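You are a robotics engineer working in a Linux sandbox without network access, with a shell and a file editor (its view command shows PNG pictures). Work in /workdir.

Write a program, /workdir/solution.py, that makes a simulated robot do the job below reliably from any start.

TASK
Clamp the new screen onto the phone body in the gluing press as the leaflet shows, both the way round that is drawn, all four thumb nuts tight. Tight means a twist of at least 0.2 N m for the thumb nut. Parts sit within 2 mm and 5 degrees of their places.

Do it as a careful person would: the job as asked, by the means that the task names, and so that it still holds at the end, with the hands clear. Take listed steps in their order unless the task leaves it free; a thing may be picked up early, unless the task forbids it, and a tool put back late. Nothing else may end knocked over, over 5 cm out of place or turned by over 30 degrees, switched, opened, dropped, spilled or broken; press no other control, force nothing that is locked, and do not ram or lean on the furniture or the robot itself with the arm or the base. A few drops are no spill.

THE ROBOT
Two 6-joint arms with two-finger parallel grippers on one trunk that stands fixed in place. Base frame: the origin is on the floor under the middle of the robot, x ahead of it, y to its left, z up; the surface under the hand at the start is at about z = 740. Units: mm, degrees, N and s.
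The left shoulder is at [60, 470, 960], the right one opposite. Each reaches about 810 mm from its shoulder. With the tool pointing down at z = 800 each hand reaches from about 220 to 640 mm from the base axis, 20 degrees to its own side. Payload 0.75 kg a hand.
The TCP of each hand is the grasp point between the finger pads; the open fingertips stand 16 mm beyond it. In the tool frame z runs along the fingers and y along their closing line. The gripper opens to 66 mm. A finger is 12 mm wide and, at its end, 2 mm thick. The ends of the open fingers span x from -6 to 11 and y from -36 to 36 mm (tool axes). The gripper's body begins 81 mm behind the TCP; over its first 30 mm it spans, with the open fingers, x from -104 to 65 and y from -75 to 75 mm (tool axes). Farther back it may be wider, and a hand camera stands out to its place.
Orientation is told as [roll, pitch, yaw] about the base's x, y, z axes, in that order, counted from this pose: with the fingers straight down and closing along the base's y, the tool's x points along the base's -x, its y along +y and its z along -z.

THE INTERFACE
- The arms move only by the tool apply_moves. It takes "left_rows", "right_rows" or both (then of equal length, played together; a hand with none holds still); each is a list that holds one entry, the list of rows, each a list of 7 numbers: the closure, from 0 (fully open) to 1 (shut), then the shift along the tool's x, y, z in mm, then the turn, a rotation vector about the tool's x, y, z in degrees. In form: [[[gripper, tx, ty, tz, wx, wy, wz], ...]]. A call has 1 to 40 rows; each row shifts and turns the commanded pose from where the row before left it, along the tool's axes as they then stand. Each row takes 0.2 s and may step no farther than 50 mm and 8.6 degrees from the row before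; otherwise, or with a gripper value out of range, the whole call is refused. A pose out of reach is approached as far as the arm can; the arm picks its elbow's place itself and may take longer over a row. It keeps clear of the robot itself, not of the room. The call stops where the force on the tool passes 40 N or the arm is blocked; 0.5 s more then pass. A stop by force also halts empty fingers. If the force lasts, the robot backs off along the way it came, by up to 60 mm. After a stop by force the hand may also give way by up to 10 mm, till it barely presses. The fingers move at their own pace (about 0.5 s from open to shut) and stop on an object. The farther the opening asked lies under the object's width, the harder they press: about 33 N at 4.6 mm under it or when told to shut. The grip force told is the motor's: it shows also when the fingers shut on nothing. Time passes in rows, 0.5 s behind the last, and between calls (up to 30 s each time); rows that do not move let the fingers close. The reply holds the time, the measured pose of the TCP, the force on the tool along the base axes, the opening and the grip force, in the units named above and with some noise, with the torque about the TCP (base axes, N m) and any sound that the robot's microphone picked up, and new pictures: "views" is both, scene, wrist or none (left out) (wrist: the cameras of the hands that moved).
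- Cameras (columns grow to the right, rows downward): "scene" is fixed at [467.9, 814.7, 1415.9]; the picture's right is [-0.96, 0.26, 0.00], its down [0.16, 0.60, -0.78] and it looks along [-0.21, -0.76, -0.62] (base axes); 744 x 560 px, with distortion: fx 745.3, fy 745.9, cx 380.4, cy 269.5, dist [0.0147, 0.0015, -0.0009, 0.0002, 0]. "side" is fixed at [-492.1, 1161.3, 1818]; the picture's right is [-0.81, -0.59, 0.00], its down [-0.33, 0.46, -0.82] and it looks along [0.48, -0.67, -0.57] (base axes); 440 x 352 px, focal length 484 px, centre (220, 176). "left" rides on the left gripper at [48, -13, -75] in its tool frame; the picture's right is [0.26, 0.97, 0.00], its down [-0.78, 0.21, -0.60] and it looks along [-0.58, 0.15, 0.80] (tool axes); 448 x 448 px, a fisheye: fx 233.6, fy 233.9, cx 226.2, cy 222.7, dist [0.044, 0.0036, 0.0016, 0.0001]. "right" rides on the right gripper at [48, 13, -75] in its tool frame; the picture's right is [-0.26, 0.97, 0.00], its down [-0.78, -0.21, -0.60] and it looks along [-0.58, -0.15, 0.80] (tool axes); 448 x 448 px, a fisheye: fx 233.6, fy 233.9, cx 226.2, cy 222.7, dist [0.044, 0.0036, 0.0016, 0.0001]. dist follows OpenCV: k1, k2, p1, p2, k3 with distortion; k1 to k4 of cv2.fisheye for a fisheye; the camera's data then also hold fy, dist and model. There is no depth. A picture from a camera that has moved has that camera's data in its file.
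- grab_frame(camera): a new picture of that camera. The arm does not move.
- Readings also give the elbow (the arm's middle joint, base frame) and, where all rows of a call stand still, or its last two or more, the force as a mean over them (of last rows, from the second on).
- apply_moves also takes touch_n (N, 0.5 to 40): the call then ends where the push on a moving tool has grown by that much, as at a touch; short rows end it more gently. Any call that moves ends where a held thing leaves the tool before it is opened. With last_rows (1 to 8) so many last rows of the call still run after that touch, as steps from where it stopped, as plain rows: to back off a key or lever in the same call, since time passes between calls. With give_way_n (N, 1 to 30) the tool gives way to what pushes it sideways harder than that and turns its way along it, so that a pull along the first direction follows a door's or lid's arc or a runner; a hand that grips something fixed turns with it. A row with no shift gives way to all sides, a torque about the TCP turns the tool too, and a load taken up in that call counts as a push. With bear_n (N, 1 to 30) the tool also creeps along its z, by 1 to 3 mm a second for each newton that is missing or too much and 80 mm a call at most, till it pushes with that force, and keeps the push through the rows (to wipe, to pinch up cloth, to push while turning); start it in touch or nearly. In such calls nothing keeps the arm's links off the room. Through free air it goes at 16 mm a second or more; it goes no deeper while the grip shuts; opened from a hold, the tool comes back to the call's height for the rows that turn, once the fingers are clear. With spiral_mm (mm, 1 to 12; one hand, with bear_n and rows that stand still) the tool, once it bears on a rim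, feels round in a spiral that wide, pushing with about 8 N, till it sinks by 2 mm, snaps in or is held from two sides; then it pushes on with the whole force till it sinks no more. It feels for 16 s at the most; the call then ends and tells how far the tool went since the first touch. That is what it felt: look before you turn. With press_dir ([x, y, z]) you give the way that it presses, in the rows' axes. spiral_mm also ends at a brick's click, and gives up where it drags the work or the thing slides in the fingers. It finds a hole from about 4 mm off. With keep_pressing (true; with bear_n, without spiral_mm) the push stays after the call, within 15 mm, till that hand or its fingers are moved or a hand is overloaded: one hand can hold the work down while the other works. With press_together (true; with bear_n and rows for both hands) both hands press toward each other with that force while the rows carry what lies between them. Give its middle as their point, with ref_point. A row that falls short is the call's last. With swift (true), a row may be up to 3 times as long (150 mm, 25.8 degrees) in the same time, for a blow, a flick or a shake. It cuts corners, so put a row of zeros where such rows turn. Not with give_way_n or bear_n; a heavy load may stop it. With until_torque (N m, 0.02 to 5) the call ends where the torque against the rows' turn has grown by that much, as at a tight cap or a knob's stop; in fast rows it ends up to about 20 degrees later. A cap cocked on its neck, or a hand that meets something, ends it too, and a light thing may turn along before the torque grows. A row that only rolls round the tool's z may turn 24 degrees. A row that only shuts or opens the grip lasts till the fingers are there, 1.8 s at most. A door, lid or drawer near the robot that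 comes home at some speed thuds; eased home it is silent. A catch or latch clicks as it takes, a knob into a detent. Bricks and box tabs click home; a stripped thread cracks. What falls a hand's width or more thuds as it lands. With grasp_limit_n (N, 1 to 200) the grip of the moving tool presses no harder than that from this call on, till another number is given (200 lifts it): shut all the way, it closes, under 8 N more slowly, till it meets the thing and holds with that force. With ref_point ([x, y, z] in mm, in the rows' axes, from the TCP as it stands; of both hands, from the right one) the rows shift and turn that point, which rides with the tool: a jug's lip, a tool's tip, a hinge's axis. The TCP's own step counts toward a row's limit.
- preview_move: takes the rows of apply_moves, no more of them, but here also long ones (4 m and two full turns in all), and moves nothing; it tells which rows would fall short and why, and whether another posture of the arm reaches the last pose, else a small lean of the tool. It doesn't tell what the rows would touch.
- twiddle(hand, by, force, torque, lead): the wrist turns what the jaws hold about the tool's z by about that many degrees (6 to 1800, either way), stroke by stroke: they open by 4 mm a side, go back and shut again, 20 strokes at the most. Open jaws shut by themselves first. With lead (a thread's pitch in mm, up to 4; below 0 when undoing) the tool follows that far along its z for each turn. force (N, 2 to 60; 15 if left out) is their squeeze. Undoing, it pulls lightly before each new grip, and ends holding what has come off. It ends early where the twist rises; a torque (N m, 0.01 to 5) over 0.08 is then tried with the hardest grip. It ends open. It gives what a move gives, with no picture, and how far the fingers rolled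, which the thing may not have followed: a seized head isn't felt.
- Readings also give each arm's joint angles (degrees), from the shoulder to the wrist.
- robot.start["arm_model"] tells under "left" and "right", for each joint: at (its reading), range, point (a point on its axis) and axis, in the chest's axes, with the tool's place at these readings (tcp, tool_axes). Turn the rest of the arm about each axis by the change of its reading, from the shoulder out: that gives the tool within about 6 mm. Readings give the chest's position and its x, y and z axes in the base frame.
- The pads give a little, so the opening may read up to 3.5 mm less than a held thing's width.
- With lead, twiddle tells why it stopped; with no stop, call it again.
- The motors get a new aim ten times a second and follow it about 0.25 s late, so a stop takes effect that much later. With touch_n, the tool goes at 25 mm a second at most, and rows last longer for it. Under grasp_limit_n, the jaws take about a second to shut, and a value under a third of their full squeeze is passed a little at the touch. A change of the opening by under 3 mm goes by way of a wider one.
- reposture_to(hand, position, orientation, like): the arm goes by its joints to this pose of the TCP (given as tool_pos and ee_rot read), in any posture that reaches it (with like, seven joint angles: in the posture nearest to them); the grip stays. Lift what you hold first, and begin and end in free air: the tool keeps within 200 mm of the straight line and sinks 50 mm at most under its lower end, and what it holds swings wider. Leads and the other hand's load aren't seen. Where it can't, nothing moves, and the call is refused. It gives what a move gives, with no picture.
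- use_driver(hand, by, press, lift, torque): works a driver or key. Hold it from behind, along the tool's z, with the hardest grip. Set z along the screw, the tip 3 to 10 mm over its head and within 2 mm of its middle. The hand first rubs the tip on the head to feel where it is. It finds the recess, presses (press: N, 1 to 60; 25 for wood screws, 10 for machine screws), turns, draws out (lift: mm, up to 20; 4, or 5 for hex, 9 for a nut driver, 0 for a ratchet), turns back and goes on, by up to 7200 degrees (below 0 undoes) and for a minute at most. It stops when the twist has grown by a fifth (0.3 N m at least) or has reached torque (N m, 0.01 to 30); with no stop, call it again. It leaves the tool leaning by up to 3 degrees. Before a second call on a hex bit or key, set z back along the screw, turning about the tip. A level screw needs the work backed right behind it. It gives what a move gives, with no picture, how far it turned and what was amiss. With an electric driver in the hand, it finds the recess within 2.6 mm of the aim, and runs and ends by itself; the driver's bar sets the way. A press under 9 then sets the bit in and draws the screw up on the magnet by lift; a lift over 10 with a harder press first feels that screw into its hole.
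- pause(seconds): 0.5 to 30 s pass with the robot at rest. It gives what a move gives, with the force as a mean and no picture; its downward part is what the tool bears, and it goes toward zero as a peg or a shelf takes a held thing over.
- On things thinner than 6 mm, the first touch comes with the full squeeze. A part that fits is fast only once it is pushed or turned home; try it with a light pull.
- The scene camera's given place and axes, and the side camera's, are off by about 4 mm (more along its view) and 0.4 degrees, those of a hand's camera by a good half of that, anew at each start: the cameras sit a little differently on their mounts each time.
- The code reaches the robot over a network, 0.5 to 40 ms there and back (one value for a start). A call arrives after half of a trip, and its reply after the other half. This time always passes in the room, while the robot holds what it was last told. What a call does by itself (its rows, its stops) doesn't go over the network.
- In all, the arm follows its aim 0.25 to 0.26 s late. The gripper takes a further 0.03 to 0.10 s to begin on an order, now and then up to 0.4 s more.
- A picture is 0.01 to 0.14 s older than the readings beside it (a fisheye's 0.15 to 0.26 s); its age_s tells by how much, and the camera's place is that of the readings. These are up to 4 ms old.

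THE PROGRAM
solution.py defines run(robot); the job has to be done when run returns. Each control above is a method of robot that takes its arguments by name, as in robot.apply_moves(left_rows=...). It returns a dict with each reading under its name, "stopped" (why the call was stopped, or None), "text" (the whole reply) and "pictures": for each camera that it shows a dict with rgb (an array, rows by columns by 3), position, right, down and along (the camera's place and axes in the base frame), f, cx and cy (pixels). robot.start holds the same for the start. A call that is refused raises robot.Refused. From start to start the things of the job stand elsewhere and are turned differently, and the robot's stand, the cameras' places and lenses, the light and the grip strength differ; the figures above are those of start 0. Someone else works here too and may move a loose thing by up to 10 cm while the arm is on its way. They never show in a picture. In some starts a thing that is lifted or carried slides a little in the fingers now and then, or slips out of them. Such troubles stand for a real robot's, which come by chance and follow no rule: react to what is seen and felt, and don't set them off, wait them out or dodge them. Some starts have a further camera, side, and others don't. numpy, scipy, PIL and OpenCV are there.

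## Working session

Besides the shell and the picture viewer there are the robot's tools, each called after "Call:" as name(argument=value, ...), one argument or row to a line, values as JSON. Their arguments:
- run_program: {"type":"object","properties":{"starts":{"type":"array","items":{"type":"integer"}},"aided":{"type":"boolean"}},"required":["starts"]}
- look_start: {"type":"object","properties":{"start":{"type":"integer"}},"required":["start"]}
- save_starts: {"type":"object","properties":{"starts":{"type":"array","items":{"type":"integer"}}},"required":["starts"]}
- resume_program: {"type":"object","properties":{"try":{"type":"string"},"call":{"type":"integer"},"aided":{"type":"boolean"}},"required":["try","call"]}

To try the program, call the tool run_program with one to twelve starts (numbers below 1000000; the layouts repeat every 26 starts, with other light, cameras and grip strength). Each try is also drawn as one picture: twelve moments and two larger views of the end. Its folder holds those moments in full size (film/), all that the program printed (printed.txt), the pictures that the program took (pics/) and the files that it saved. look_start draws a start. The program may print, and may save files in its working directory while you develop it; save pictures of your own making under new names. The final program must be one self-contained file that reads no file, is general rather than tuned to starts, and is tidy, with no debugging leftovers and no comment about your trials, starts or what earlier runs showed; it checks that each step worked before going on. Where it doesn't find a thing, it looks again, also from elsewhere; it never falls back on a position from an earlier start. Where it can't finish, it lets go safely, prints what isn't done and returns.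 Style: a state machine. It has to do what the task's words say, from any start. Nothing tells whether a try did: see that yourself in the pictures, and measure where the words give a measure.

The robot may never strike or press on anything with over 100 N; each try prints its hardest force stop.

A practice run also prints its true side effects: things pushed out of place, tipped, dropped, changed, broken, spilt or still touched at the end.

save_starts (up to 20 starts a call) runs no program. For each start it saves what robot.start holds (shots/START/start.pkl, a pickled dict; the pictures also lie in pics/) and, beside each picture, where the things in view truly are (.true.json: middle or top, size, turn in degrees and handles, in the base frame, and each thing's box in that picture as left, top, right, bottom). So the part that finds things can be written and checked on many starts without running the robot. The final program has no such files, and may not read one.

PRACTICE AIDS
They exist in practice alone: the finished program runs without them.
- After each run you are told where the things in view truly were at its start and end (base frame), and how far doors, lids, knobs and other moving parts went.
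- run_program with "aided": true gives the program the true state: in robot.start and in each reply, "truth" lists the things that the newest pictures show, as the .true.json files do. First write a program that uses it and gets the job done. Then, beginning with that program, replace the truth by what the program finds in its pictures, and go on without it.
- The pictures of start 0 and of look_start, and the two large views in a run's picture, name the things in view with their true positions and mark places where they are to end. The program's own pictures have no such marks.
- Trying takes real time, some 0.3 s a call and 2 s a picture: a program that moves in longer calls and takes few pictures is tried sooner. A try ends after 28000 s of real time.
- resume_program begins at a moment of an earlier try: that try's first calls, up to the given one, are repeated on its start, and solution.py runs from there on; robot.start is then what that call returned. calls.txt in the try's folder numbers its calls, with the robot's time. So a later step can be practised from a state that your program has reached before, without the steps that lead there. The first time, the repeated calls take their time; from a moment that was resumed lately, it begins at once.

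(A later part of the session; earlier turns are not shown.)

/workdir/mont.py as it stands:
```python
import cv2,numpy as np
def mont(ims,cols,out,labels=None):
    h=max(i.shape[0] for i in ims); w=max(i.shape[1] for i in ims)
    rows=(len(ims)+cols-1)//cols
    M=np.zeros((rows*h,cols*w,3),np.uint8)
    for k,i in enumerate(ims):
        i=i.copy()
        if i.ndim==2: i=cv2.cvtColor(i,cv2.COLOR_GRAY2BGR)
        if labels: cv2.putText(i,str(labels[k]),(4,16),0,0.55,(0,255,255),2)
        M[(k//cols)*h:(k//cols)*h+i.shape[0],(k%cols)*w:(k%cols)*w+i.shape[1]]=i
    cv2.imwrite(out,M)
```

View /workdir/v/sc0.png

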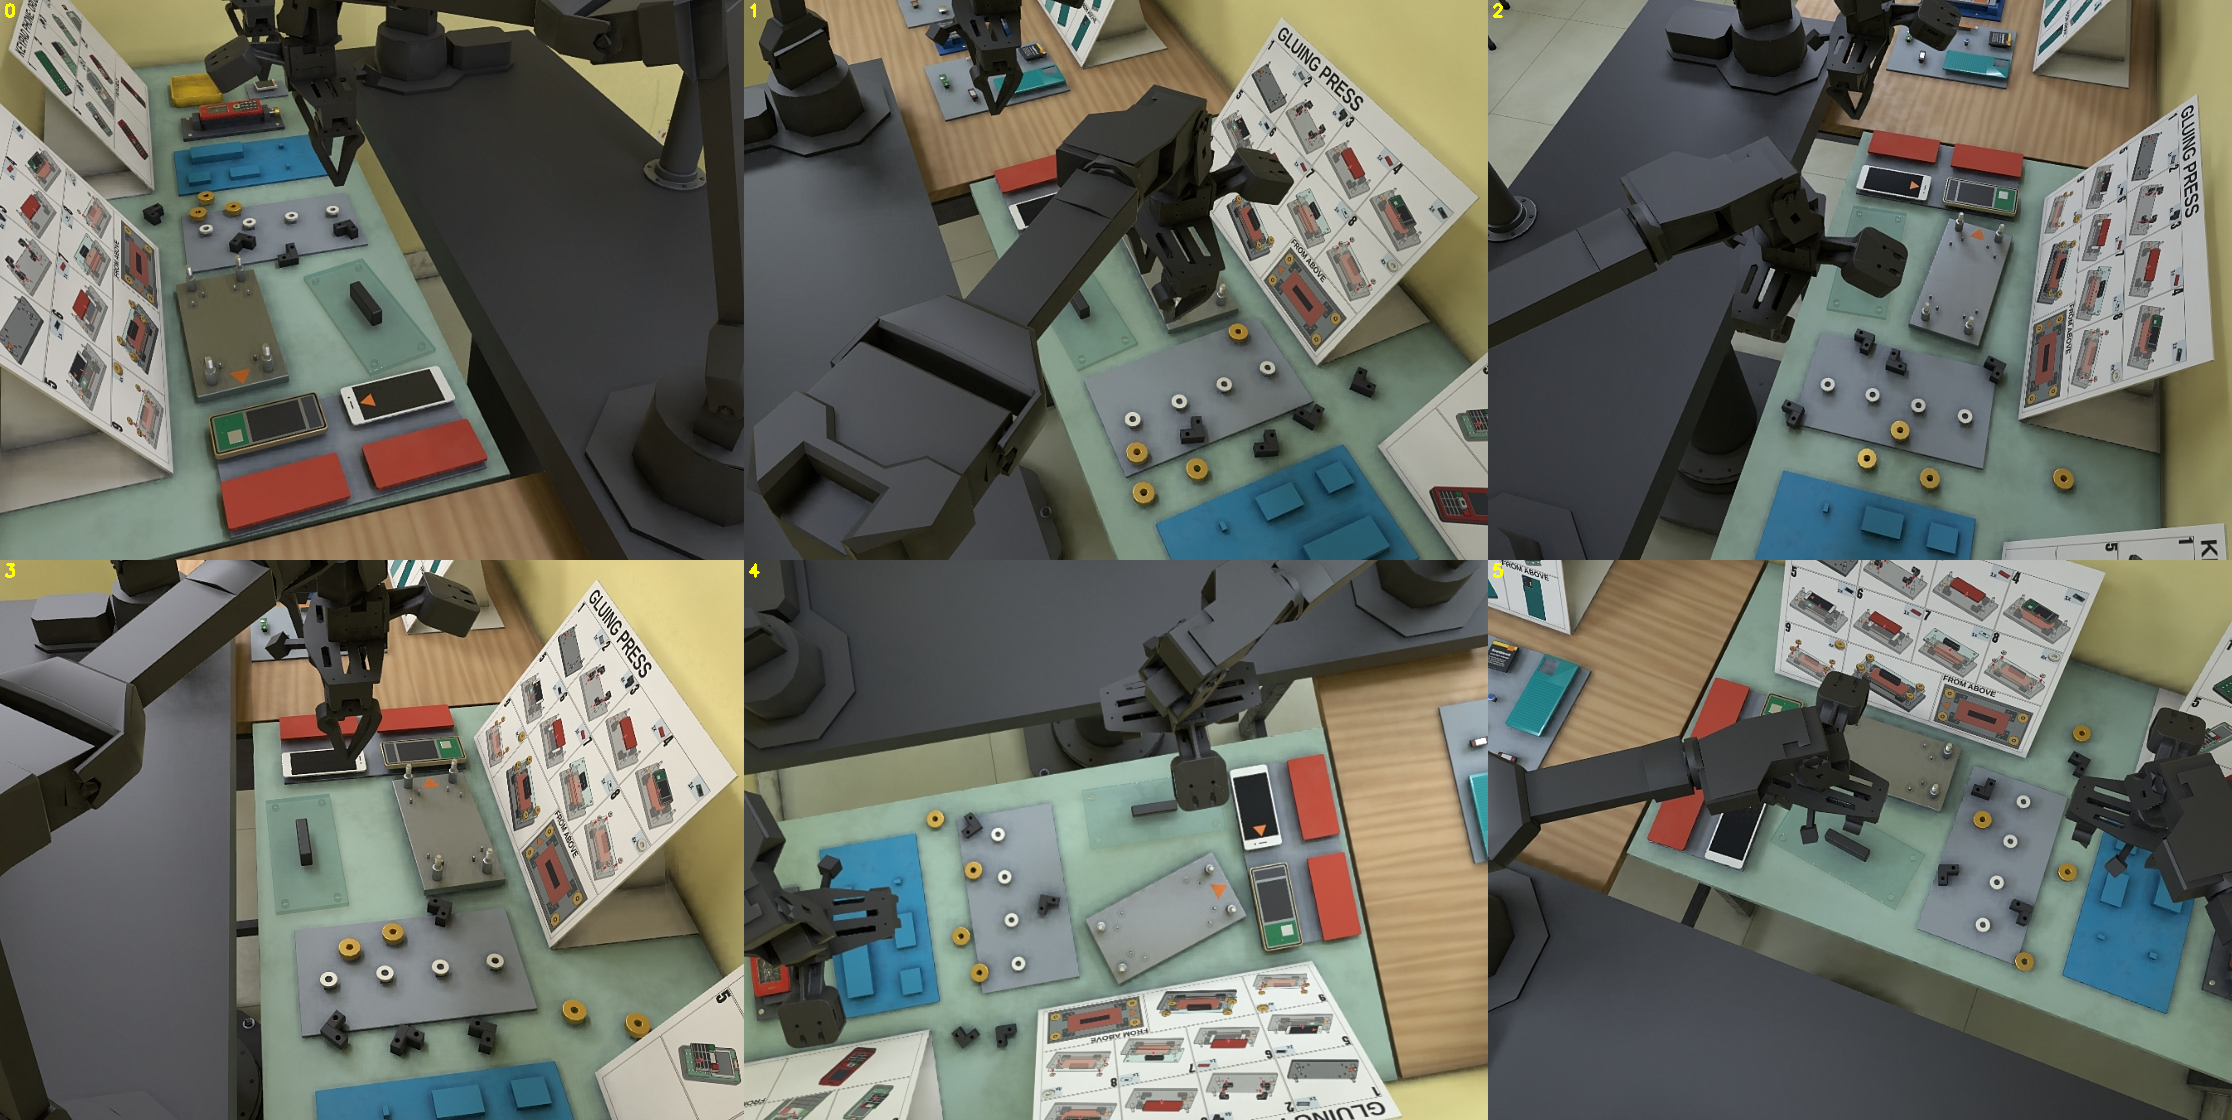

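View /workdir/v/sc1.png

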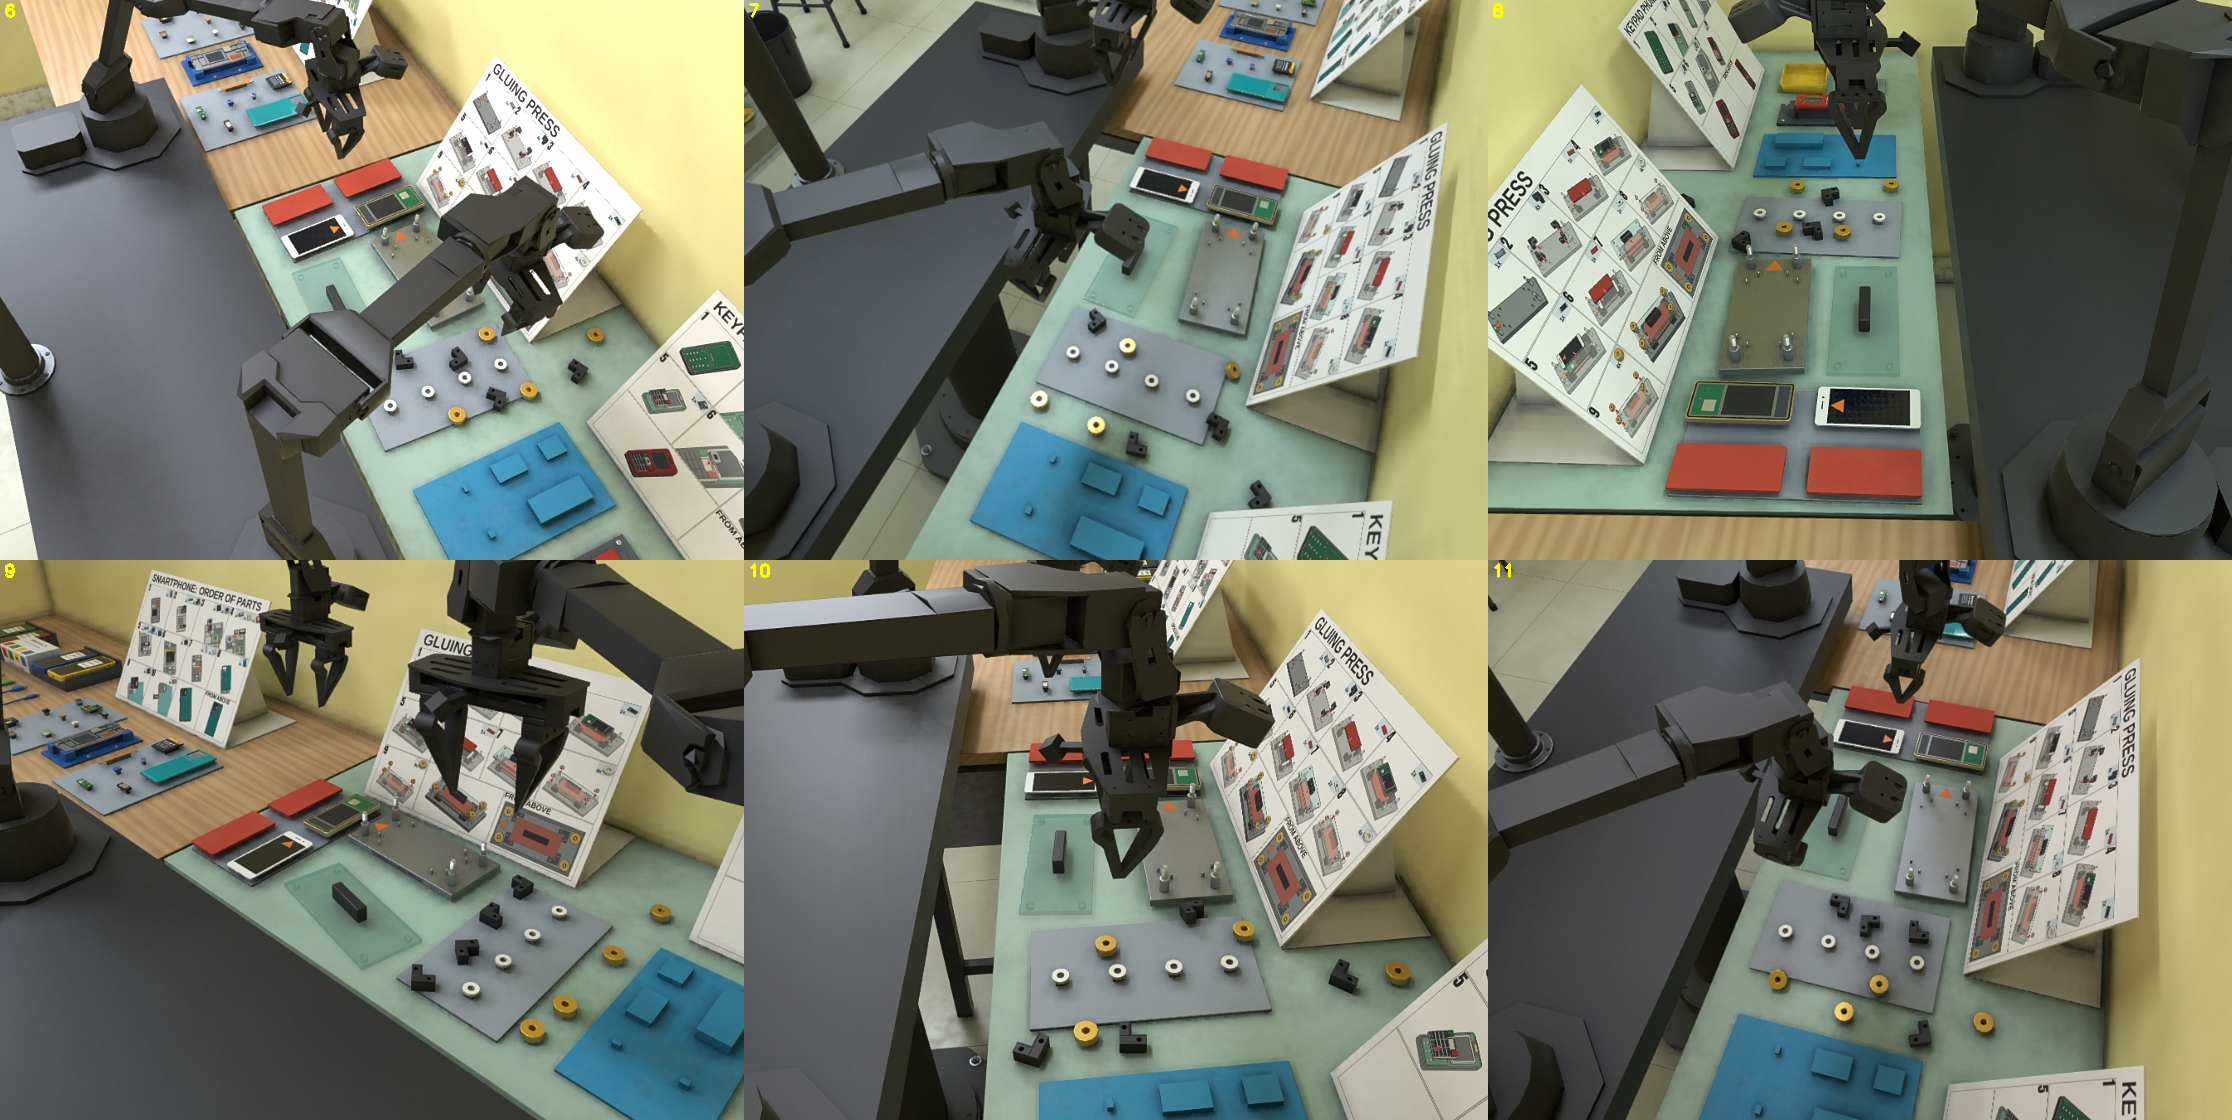

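View /workdir/v/sc2.png

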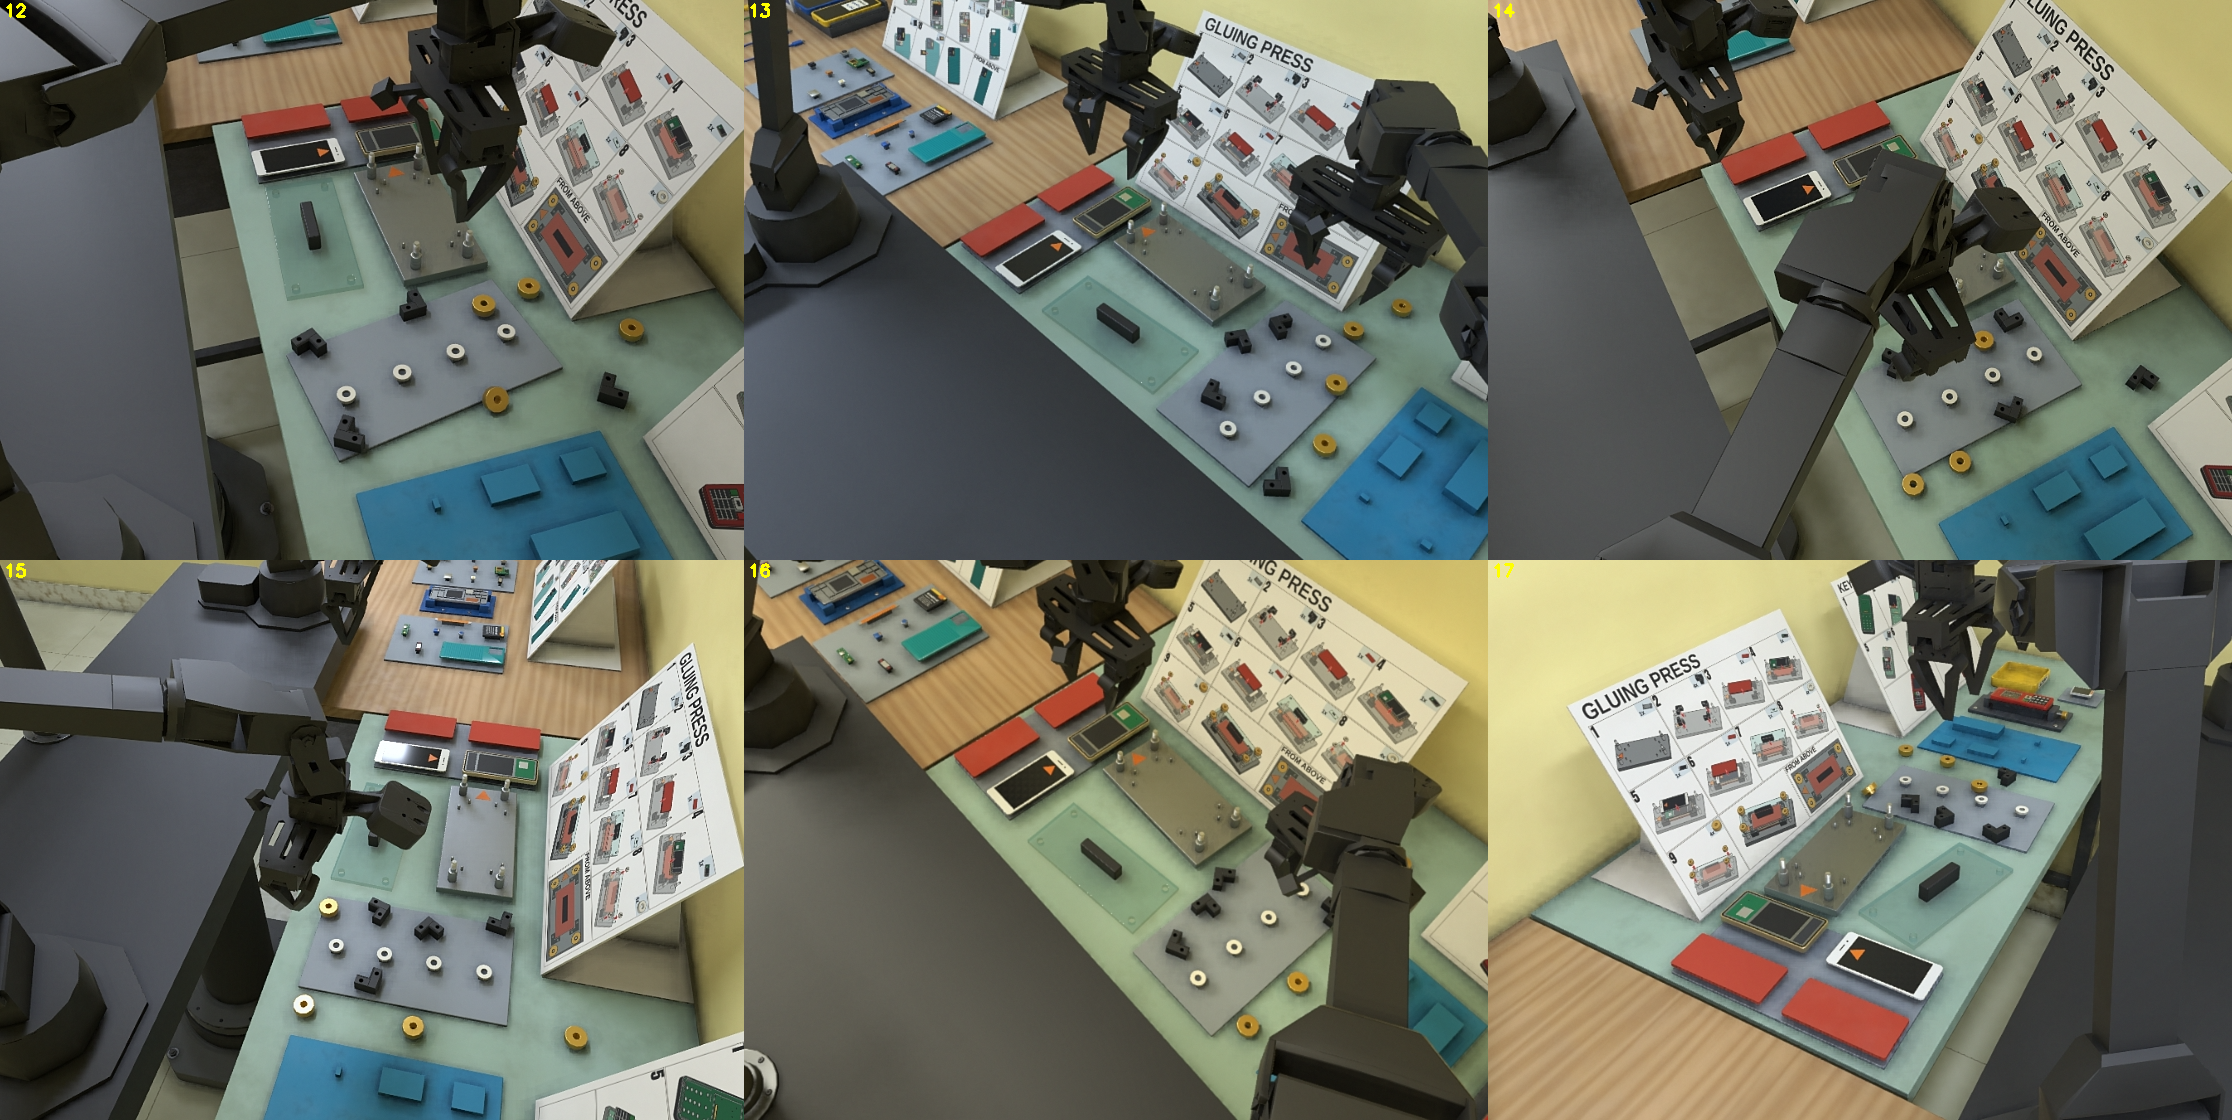

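```bash
cd /workdir; cat > solution.py <<'E'
import numpy as np, pickle, cv2
from scipy.spatial.transform import Rotation as Rot
R0=np.diag([-1.,1,-1])
def rot_of(rpy): return Rot.from_euler('xyz',rpy,degrees=True).as_matrix()@R0
class Arm:
    def __init__(s,robot,h):
        s.r=robot;s.h=h
        s.p=np.array(robot.start[h+'_tool_pos'],float);s.R=rot_of(robot.start[h+'_ee_rot']);s.g=0
    def go(s,p,R,step=35,views='none',**kw):
        p=np.array(p,float)
        rv=Rot.from_matrix(s.R.T@R).as_rotvec()
        n=int(max(1,np.ceil(np.linalg.norm(p-s.p)/step),np.ceil(np.degrees(np.linalg.norm(rv))/8)))
        rows=[];Rc=s.R.copy()
        for i in range(n):
            rows.append([s.g]+list(Rc.T@((p-s.p)/n))+list(np.degrees(rv/n)))
            Rc=Rc@Rot.from_rotvec(rv/n).as_matrix()
        rows+=[[s.g,0,0,0,0,0,0]]*2
        o=s.r.apply_moves(**{s.h+'_rows':[[[float(v) for v in r] for r in rows]]},views=views,**kw)
        s.p=p;s.R=R
        print('cmd',np.round(p,1),'got',o[s.h+'_tool_pos'],o[s.h+'_ee_rot'],o['stopped'],o[s.h+'_contact_force'])
        return o
def run(robot):
    L=Arm(robot,'left');Rr=Arm(robot,'right')
    log=[]
    print(dir(robot))
    o=Rr.go([330,-300,1008],rot_of([0,0,0]))
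    print(o['text']); print(list(o.keys()))
    for p,rpy in [([470,150,930],[0,-20,0]),([470,50,930],[0,-20,0]),([500,170,980],[0,-25,0]),([510,100,980],[0,-25,0]),([510,30,980],[0,-25,0]),
        ([490,170,880],[0,-25,0]),([490,100,880],[0,-25,0]),([490,30,880],[0,-25,0]),([490,-20,880],[0,-25,0]),
        ([440,66,880],[0,0,0]),([440,66,830],[0,0,0]),([440,0,820],[0,0,0]),([440,140,820],[0,0,0]),([400,245,820],[0,0,0]),([280,245,820],[0,0,0]),([280,75,820],[0,0,0])]:
        o=L.go(p,rot_of(rpy),views='wrist'); log.append(o)
    print(o['text'])
    pickle.dump(log,open('log.pkl','wb'))
E
```

```text
(no output)
```

Call:
run_program(
  starts=[0],
  aided=true,
)

```text
start 0: the program ran to its end; ended at 28 s after 17 calls; force stops 0; side effects: none; picture: runs/003_start0/film.png
truly, at the start (base frame, mm): press base middle [470.0, 66.0, 767.0], turned -87.0 degrees; corner block middle [552.0, -234.0, 748.0], turned -60.0 degrees; nylon washer middle [281.0, -162.0, 755.0], turned -90.0 degrees; corner block middle [430.0, -111.0, 753.0], turned -127.0 degrees; nylon washer middle [347.0, -162.0, 755.0], turned -90.0 degrees; corner block middle [273.0, -104.0, 753.0], turned -167.0 degrees; nylon washer middle [413.0, -162.0, 755.0], turned -90.0 degrees; corner block middle [370.0, -69.0, 752.0], turned 93.0 degrees; nylon washer middle [479.0, -162.0, 755.0], turned -90.0 degrees; silicone pad middle [287.0, 328.0, 755.0], turned 3.0 degrees; silicone pad middle [441.0, 335.0, 755.0], turned 3.0 degrees; phone body middle [445.0, 245.0, 757.0], turned -177.0 degrees; new screen middle [291.0, 238.0, 754.0], turned -177.0 degrees; pressure plate middle [288.0, 75.0, 756.0], turned -78.0 degrees; thumb nut middle [471.0, -260.0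, 747.0], turned -70.0 degrees; thumb nut middle [432.0, -209.0, 752.0], turned 49.0 degrees
truly, at the end (base frame, mm): press base middle [470.0, 66.0, 767.0], turned -87.0 degrees; corner block middle [552.0, -234.0, 748.0], turned -60.0 degrees; nylon washer middle [281.0, -162.0, 755.0], turned -90.0 degrees; corner block middle [430.0, -111.0, 753.0], turned -127.0 degrees; nylon washer middle [347.0, -162.0, 755.0], turned -90.0 degrees; corner block middle [273.0, -104.0, 753.0], turned -167.0 degrees; nylon washer middle [413.0, -162.0, 755.0], turned -90.0 degrees; corner block middle [370.0, -69.0, 752.0], turned 93.0 degrees; nylon washer middle [479.0, -162.0, 755.0], turned -90.0 degrees; silicone pad middle [287.0, 328.0, 755.0], turned 3.0 degrees; silicone pad middle [441.0, 335.0, 755.0], turned 3.0 degrees; phone body middle [445.0, 245.0, 757.0], turned -177.0 degrees; new screen middle [291.0, 238.0, 754.0], turned -177.0 degrees; pressure plate middle [288.0, 75.0, 756.0], turned -78.0 degrees; thumb nut middle [471.0, -260.0, 747.0], turned -70.0 degrees; thumb nut middle [432.0, -209.0, 752.0], turned 49.0 degrees
gles', 'left_elbow', 'right_tool_pos', 'right_ee_rot', 'right_contact_force', 'right_mean force', 'right_moment', 'right_opening', 'right_gripper_force', 'right_joint angles', 'right_elbow', "right joints allow a turn about the tool's z of", 'chest position', 'chest axes', 'truth', 'pictures']
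cmd [470. 150. 930.] got [471.2, 147.6, 933.7] [-0.9, -20.0, 0.5] None [-0.4, -1.0, 1.0]
cmd [470.  50. 930.] got [472.1, 48.7, 930.7] [-0.1, -19.8, -0.1] None [-3.3, 5.5, -1.2]
cmd [500. 170. 980.] got [502.8, 171.7, 970.5] [0.6, -23.8, 0.2] None [4.5, -4.2, 0.2]
cmd [510. 100. 980.] got [507.7, 101.7, 979.0] [-0.1, -24.6, -0.1] None [-5.8, 4.4, -1.3]
cmd [510.  30. 980.] got [505.1, 30.7, 981.7] [-0.1, -24.6, 0.0] None [-3.1, 4.3, -0.4]
cmd [490. 170. 880.] got [487.5, 173.4, 870.6] [0.7, -23.7, -0.1] None [5.1, -3.0, -0.3]
cmd [490. 100. 880.] got [486.6, 101.4, 882.5] [0.1, -24.8, -0.3] None [-3.5, 4.1, 0.1]
cmd [490.  30. 880.] got [488.6, 30.8, 881.1] [0.2, -24.8, -0.3] None [-4.7, 5.7, 0.4]
cmd [490. -20. 880.] got [488.9, -17.4, 880.5] [0.0, -24.9, 0.2] None [0.2, 0.7, 0.4]
cmd [440.  66. 880.] got [439.8, 65.4, 867.8] [0.8, 0.8, 0.2] None [6.2, -6.0, -1.2]
cmd [440.  66. 830.] got [439.4, 65.7, 835.8] [-0.4, -0.2, 0.2] None [1.7, -0.7, 0.6]
cmd [440.   0. 820.] got [438.0, 1.3, 819.7] [0.0, 0.1, -0.3] None [-2.6, 2.7, -0.2]
cmd [440. 140. 820.] got [437.5, 146.5, 809.1] [0.6, 1.2, 0.5] None [5.2, -3.8, -2.2]
cmd [400. 245. 820.] got [397.2, 246.2, 813.3] [0.1, 0.6, 0.1] None [3.7, -2.5, -1.6]
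cmd [280. 245. 820.] got [280.2, 248.1, 818.3] [0.0, 0.2, -0.1] None [3.7, -2.9, -2.0]
cmd [280.  75. 820.] got [279.8, 80.3, 823.6] [-0.3, -0.4, -0.1] None [-1.7, 3.3, 0.2]
clock: 27.8
left_tool_pos: [279.8, 80.3, 823.6]
left_ee_rot: [-0.3, -0.4, -0.1]
left_contact_force: [-1.7, 3.3, 0.2]
left_mean force: [-1.8, 3.1, 0.27]
left_moment: [-0.11, -0.04, 0.02]
left_opening: 65.8
left_gripper_force: 0.0
left_joint angles: [60.7, 29.2, 0.0, 95.3, -0.2, 55.1, 60.7]
left_elbow: [157.6, 297.5, 1194.8]
right_tool_pos: [328.6, -298.3, 1007.6]
right_ee_rot: [0.0, 0.3, 0.0]
right_contact_force: [0.8, 0.6, 0.0]
right_mean force: [1.03, 0.53, 0.19]
right_moment: [-0.02, 0.02, -0.03]
right_opening: 66.2
right_gripper_force: 0.0
right_joint angles: [32.5, -6.5, 0.0, 107.6, 0.2, 79.2, 32.4]
right_elbow: [81.1, -456.3, 1266.1]
left joints allow a turn about the tool's z of: [230.0, -110.0]
chest position: [0.0, -0.2, 959.8]
chest axes: [[1.0, 0.0, 0.0], [0.0, 1.0, 0.0], [0.0, 0.0, 1.0]]
```

```bash
cd /workdir; ls runs/003_start0 runs/003_start0/*/; head -20 runs/003_start0/printed.txt; cat runs/003_start0/calls.txt | head -5; python3 -c "
from mont import *
import glob
f=sorted(glob.glob('runs/003_start0/pics/*left.png'))
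print(f)
mont([cv2.imread(x) for x in f[1:]],4,'v/a.png',range(20))
"
```

```text
runs/003_start0:
calls.txt
film
film.png
log.pkl
pics
printed.txt
solution.py

runs/003_start0/film/:
00_0s.png
01_0s.png
02_5s.png
03_5s.png
04_12s.png
05_12s.png
06_18s.png
07_18s.png
08_24s.png
09_24s.png
10_28s.png
11_28s.png

runs/003_start0/pics/:
000_left.json
000_left.png
000_right.json
000_right.png
000_scene.json
000_scene.png
000_side.json
000_side.png
002_left.json
002_left.png
003_left.json
003_left.png
005_left.json
005_left.png
006_left.json
006_left.png
007_left.json
007_left.png
008_left.json
008_left.png
010_left.json
010_left.png
011_left.json
011_left.png
012_left.json
012_left.png
013_left.json
013_left.png
015_left.json
015_left.png
016_left.json
016_left.png
017_left.json
017_left.png
018_left.json
018_left.png
020_left.json
020_left.png
021_left.json
021_left.png
['Refused', '__class__', '__delattr__', '__dict__', '__dir__', '__doc__', '__eq__', '__firstlineno__', '__format__', '__ge__', '__getattr__', '__getattribute__', '__getstate__', '__gt__', '__hash__', '__init__', '__init_subclass__', '__le__', '__lt__', '__module__', '__ne__', '__new__', '__reduce__', '__reduce_ex__', '__repr__', '__setattr__', '__sizeof__', '__static_attributes__', '__str__', '__subclasshook__', '__weakref__', '_answer', '_n', 'start']
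cmd [ 330. -300. 1008.] got [329.4, -297.7, 1006.9] [-0.2, 0.4, 0.1] None [2.9, 1.3, 0.6]
clock: 1.8
left_tool_pos: [335.5, 110.8, 1008.2]
left_ee_rot: [0.8, 0.4, -0.3]
left_contact_force: [-0.5, 1.5, 0.1]
left_mean force: [-0.73, 1.07, -0.66]
left_moment: [-0.05, -0.04, -0.02]
left_opening: 65.8
left_gripper_force: 0.0
left_joint angles: [52.6, 19.5, 0.0, 73.4, -0.1, 88.0, 52.3]
left_elbow: [156.7, 345.5, 1220.8]
right_tool_pos: [329.4, -297.7, 1006.9]
right_ee_rot: [-0.2, 0.4, 0.1]
right_contact_force: [2.9, 1.3, 0.6]
right_mean force: [2.32, 1.81, 0.82]
right_moment: [-0.07, 0.06, -0.02]
right_opening: 66.2
right_gripper_force: 0.0
right_joint angles: [32.6, -6.1, 0.0, 107.3, 0.1, 79.4, 32.5]
1 1.8 s apply_moves
2 3.8 s apply_moves
3 5.3 s apply_moves
4 7.1 s apply_moves
5 8.7 s apply_moves
['runs/003_start0/pics/000_left.png', 'runs/003_start0/pics/002_left.png', 'runs/003_start0/pics/003_left.png', 'runs/003_start0/pics/005_left.png', 'runs/003_start0/pics/006_left.png', 'runs/003_start0/pics/007_left.png', 'runs/003_start0/pics/008_left.png', 'runs/003_start0/pics/010_left.png', 'runs/003_start0/pics/011_left.png', 'runs/003_start0/pics/012_left.png', 'runs/003_start0/pics/013_left.png', 'runs/003_start0/pics/015_left.png', 'runs/003_start0/pics/016_left.png', 'runs/003_start0/pics/017_left.png', 'runs/003_start0/pics/018_left.png', 'runs/003_start0/pics/020_left.png', 'runs/003_start0/pics/021_left.png']
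```

View /workdir/v/a.png

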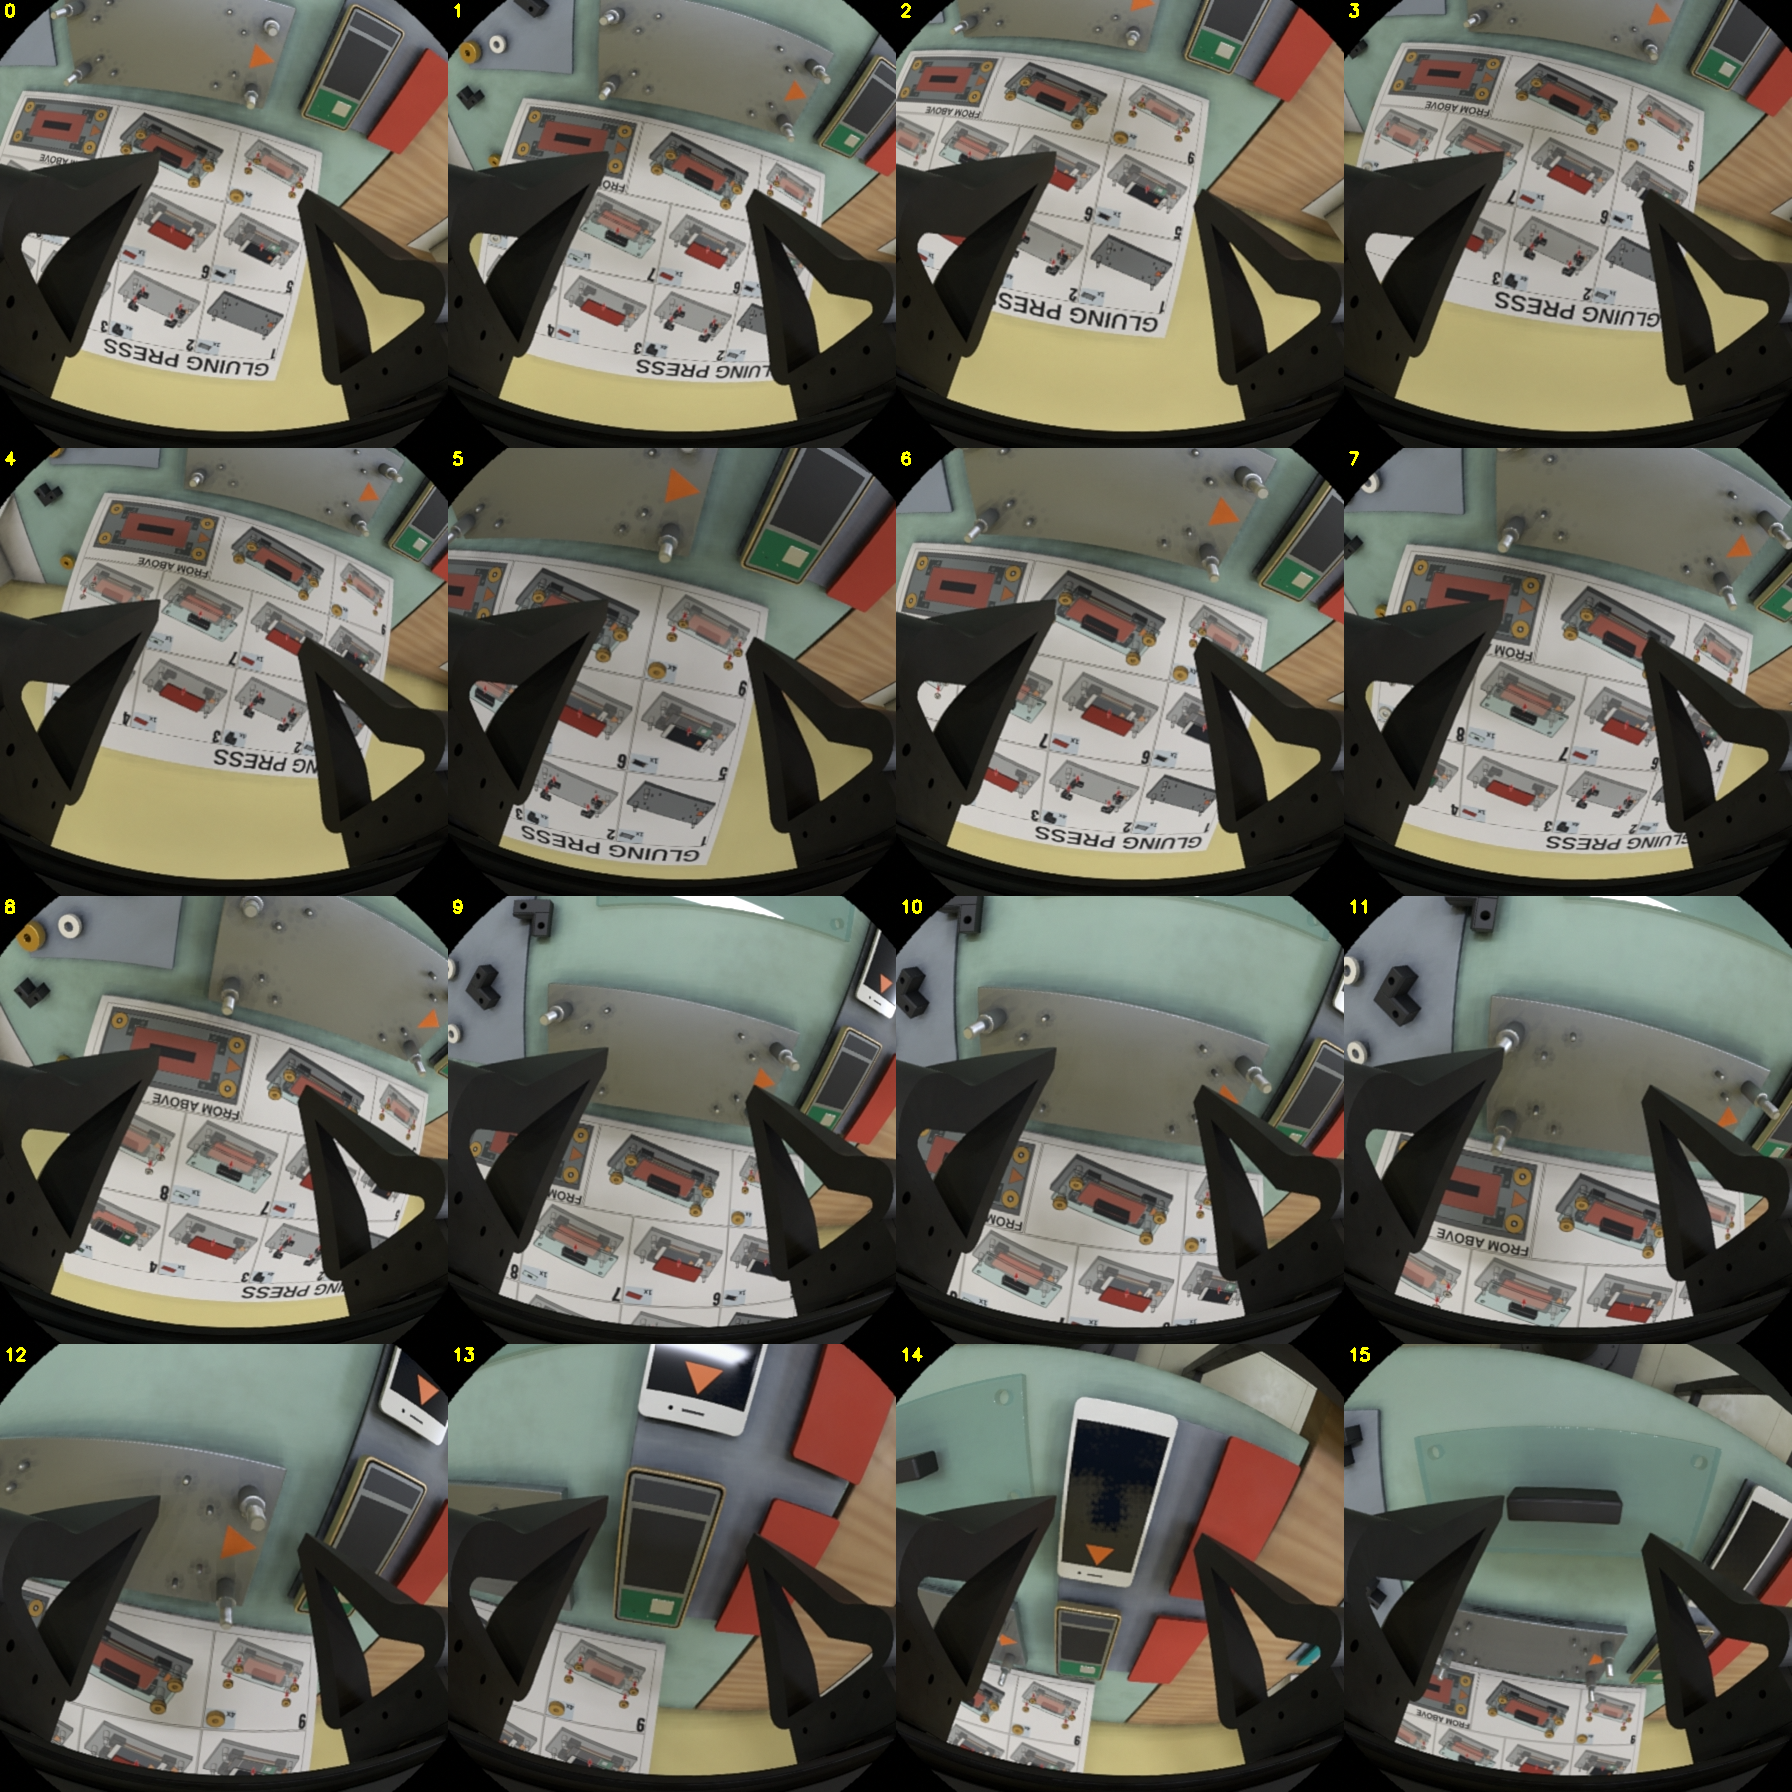

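View /workdir/runs/003_start0/film.png

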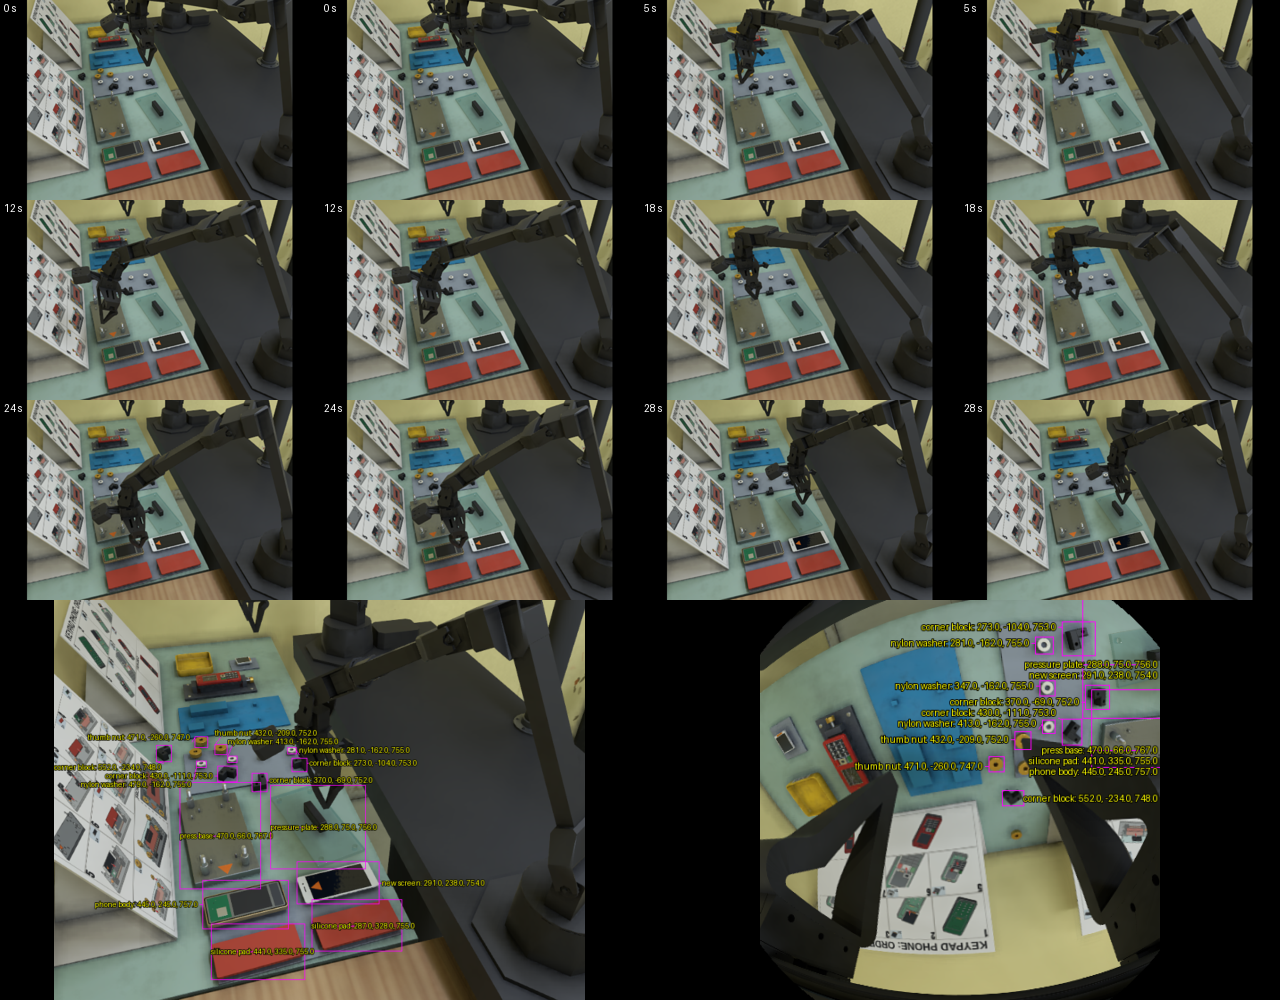

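```bash
cd /workdir; cat > cam.py <<'E'
import numpy as np, cv2, json
def load(png):
    c=json.load(open(png[:-4]+'.json')); c['rgb']=cv2.imread(png)[:,:,::-1].copy(); return c
def axes(c): return np.array([c['right'],c['down'],c['along']],float)
def proj(c,P):
    q=(np.asarray(P,float)-np.array(c['position']))@axes(c).T
    d=c.get('dist',[0]*5); fy=c.get('fy',c['f'])
    if c.get('model')=='fisheye':
        r=np.hypot(q[...,0],q[...,1])+1e-9; t=np.arctan2(r,q[...,2])
        td=t*(1+d[0]*t**2+d[1]*t**4+d[2]*t**6+d[3]*t**8)
        x=q[...,0]/r*td;y=q[...,1]/r*td
    else:
        a=q[...,0]/q[...,2];b=q[...,1]/q[...,2];r2=a*a+b*b
        k=1+d[0]*r2+d[1]*r2**2+d[4]*r2**3
        x=a*k+2*d[2]*a*b+d[3]*(r2+2*a*a);y=b*k+d[2]*(r2+2*b*b)+2*d[3]*a*b
    return np.stack([c['f']*x+c['cx'],fy*y+c['cy']],-1)
def plane(c,o,u,v,w,h,s):
    U,V=np.meshgrid(np.arange(int(w*s))/s,np.arange(int(h*s))/s)
    P=np.array(o,float)+U[...,None]*np.array(u,float)+V[...,None]*np.array(v,float)
    m=proj(c,P).astype(np.float32)
    return cv2.remap(c['rgb'][:,:,::-1].copy(),m[...,0],m[...,1],cv2.INTER_CUBIC)
E
python3 -c "
from cam import *
from mont import *
import glob
f=sorted(glob.glob('runs/003_start0/pics/*left.png'))[1:]
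a=np.radians(55)
v=np.array([-np.cos(a),0,-np.sin(a)])
o=np.array([550,260,740])-v*280
ims=[plane(load(f[i]),o,[0,-1,0],v,380,290,2.6) for i in (5,6,7,8)]
mont(ims,2,'v/a.png')
"
```

```text
(no output)
```

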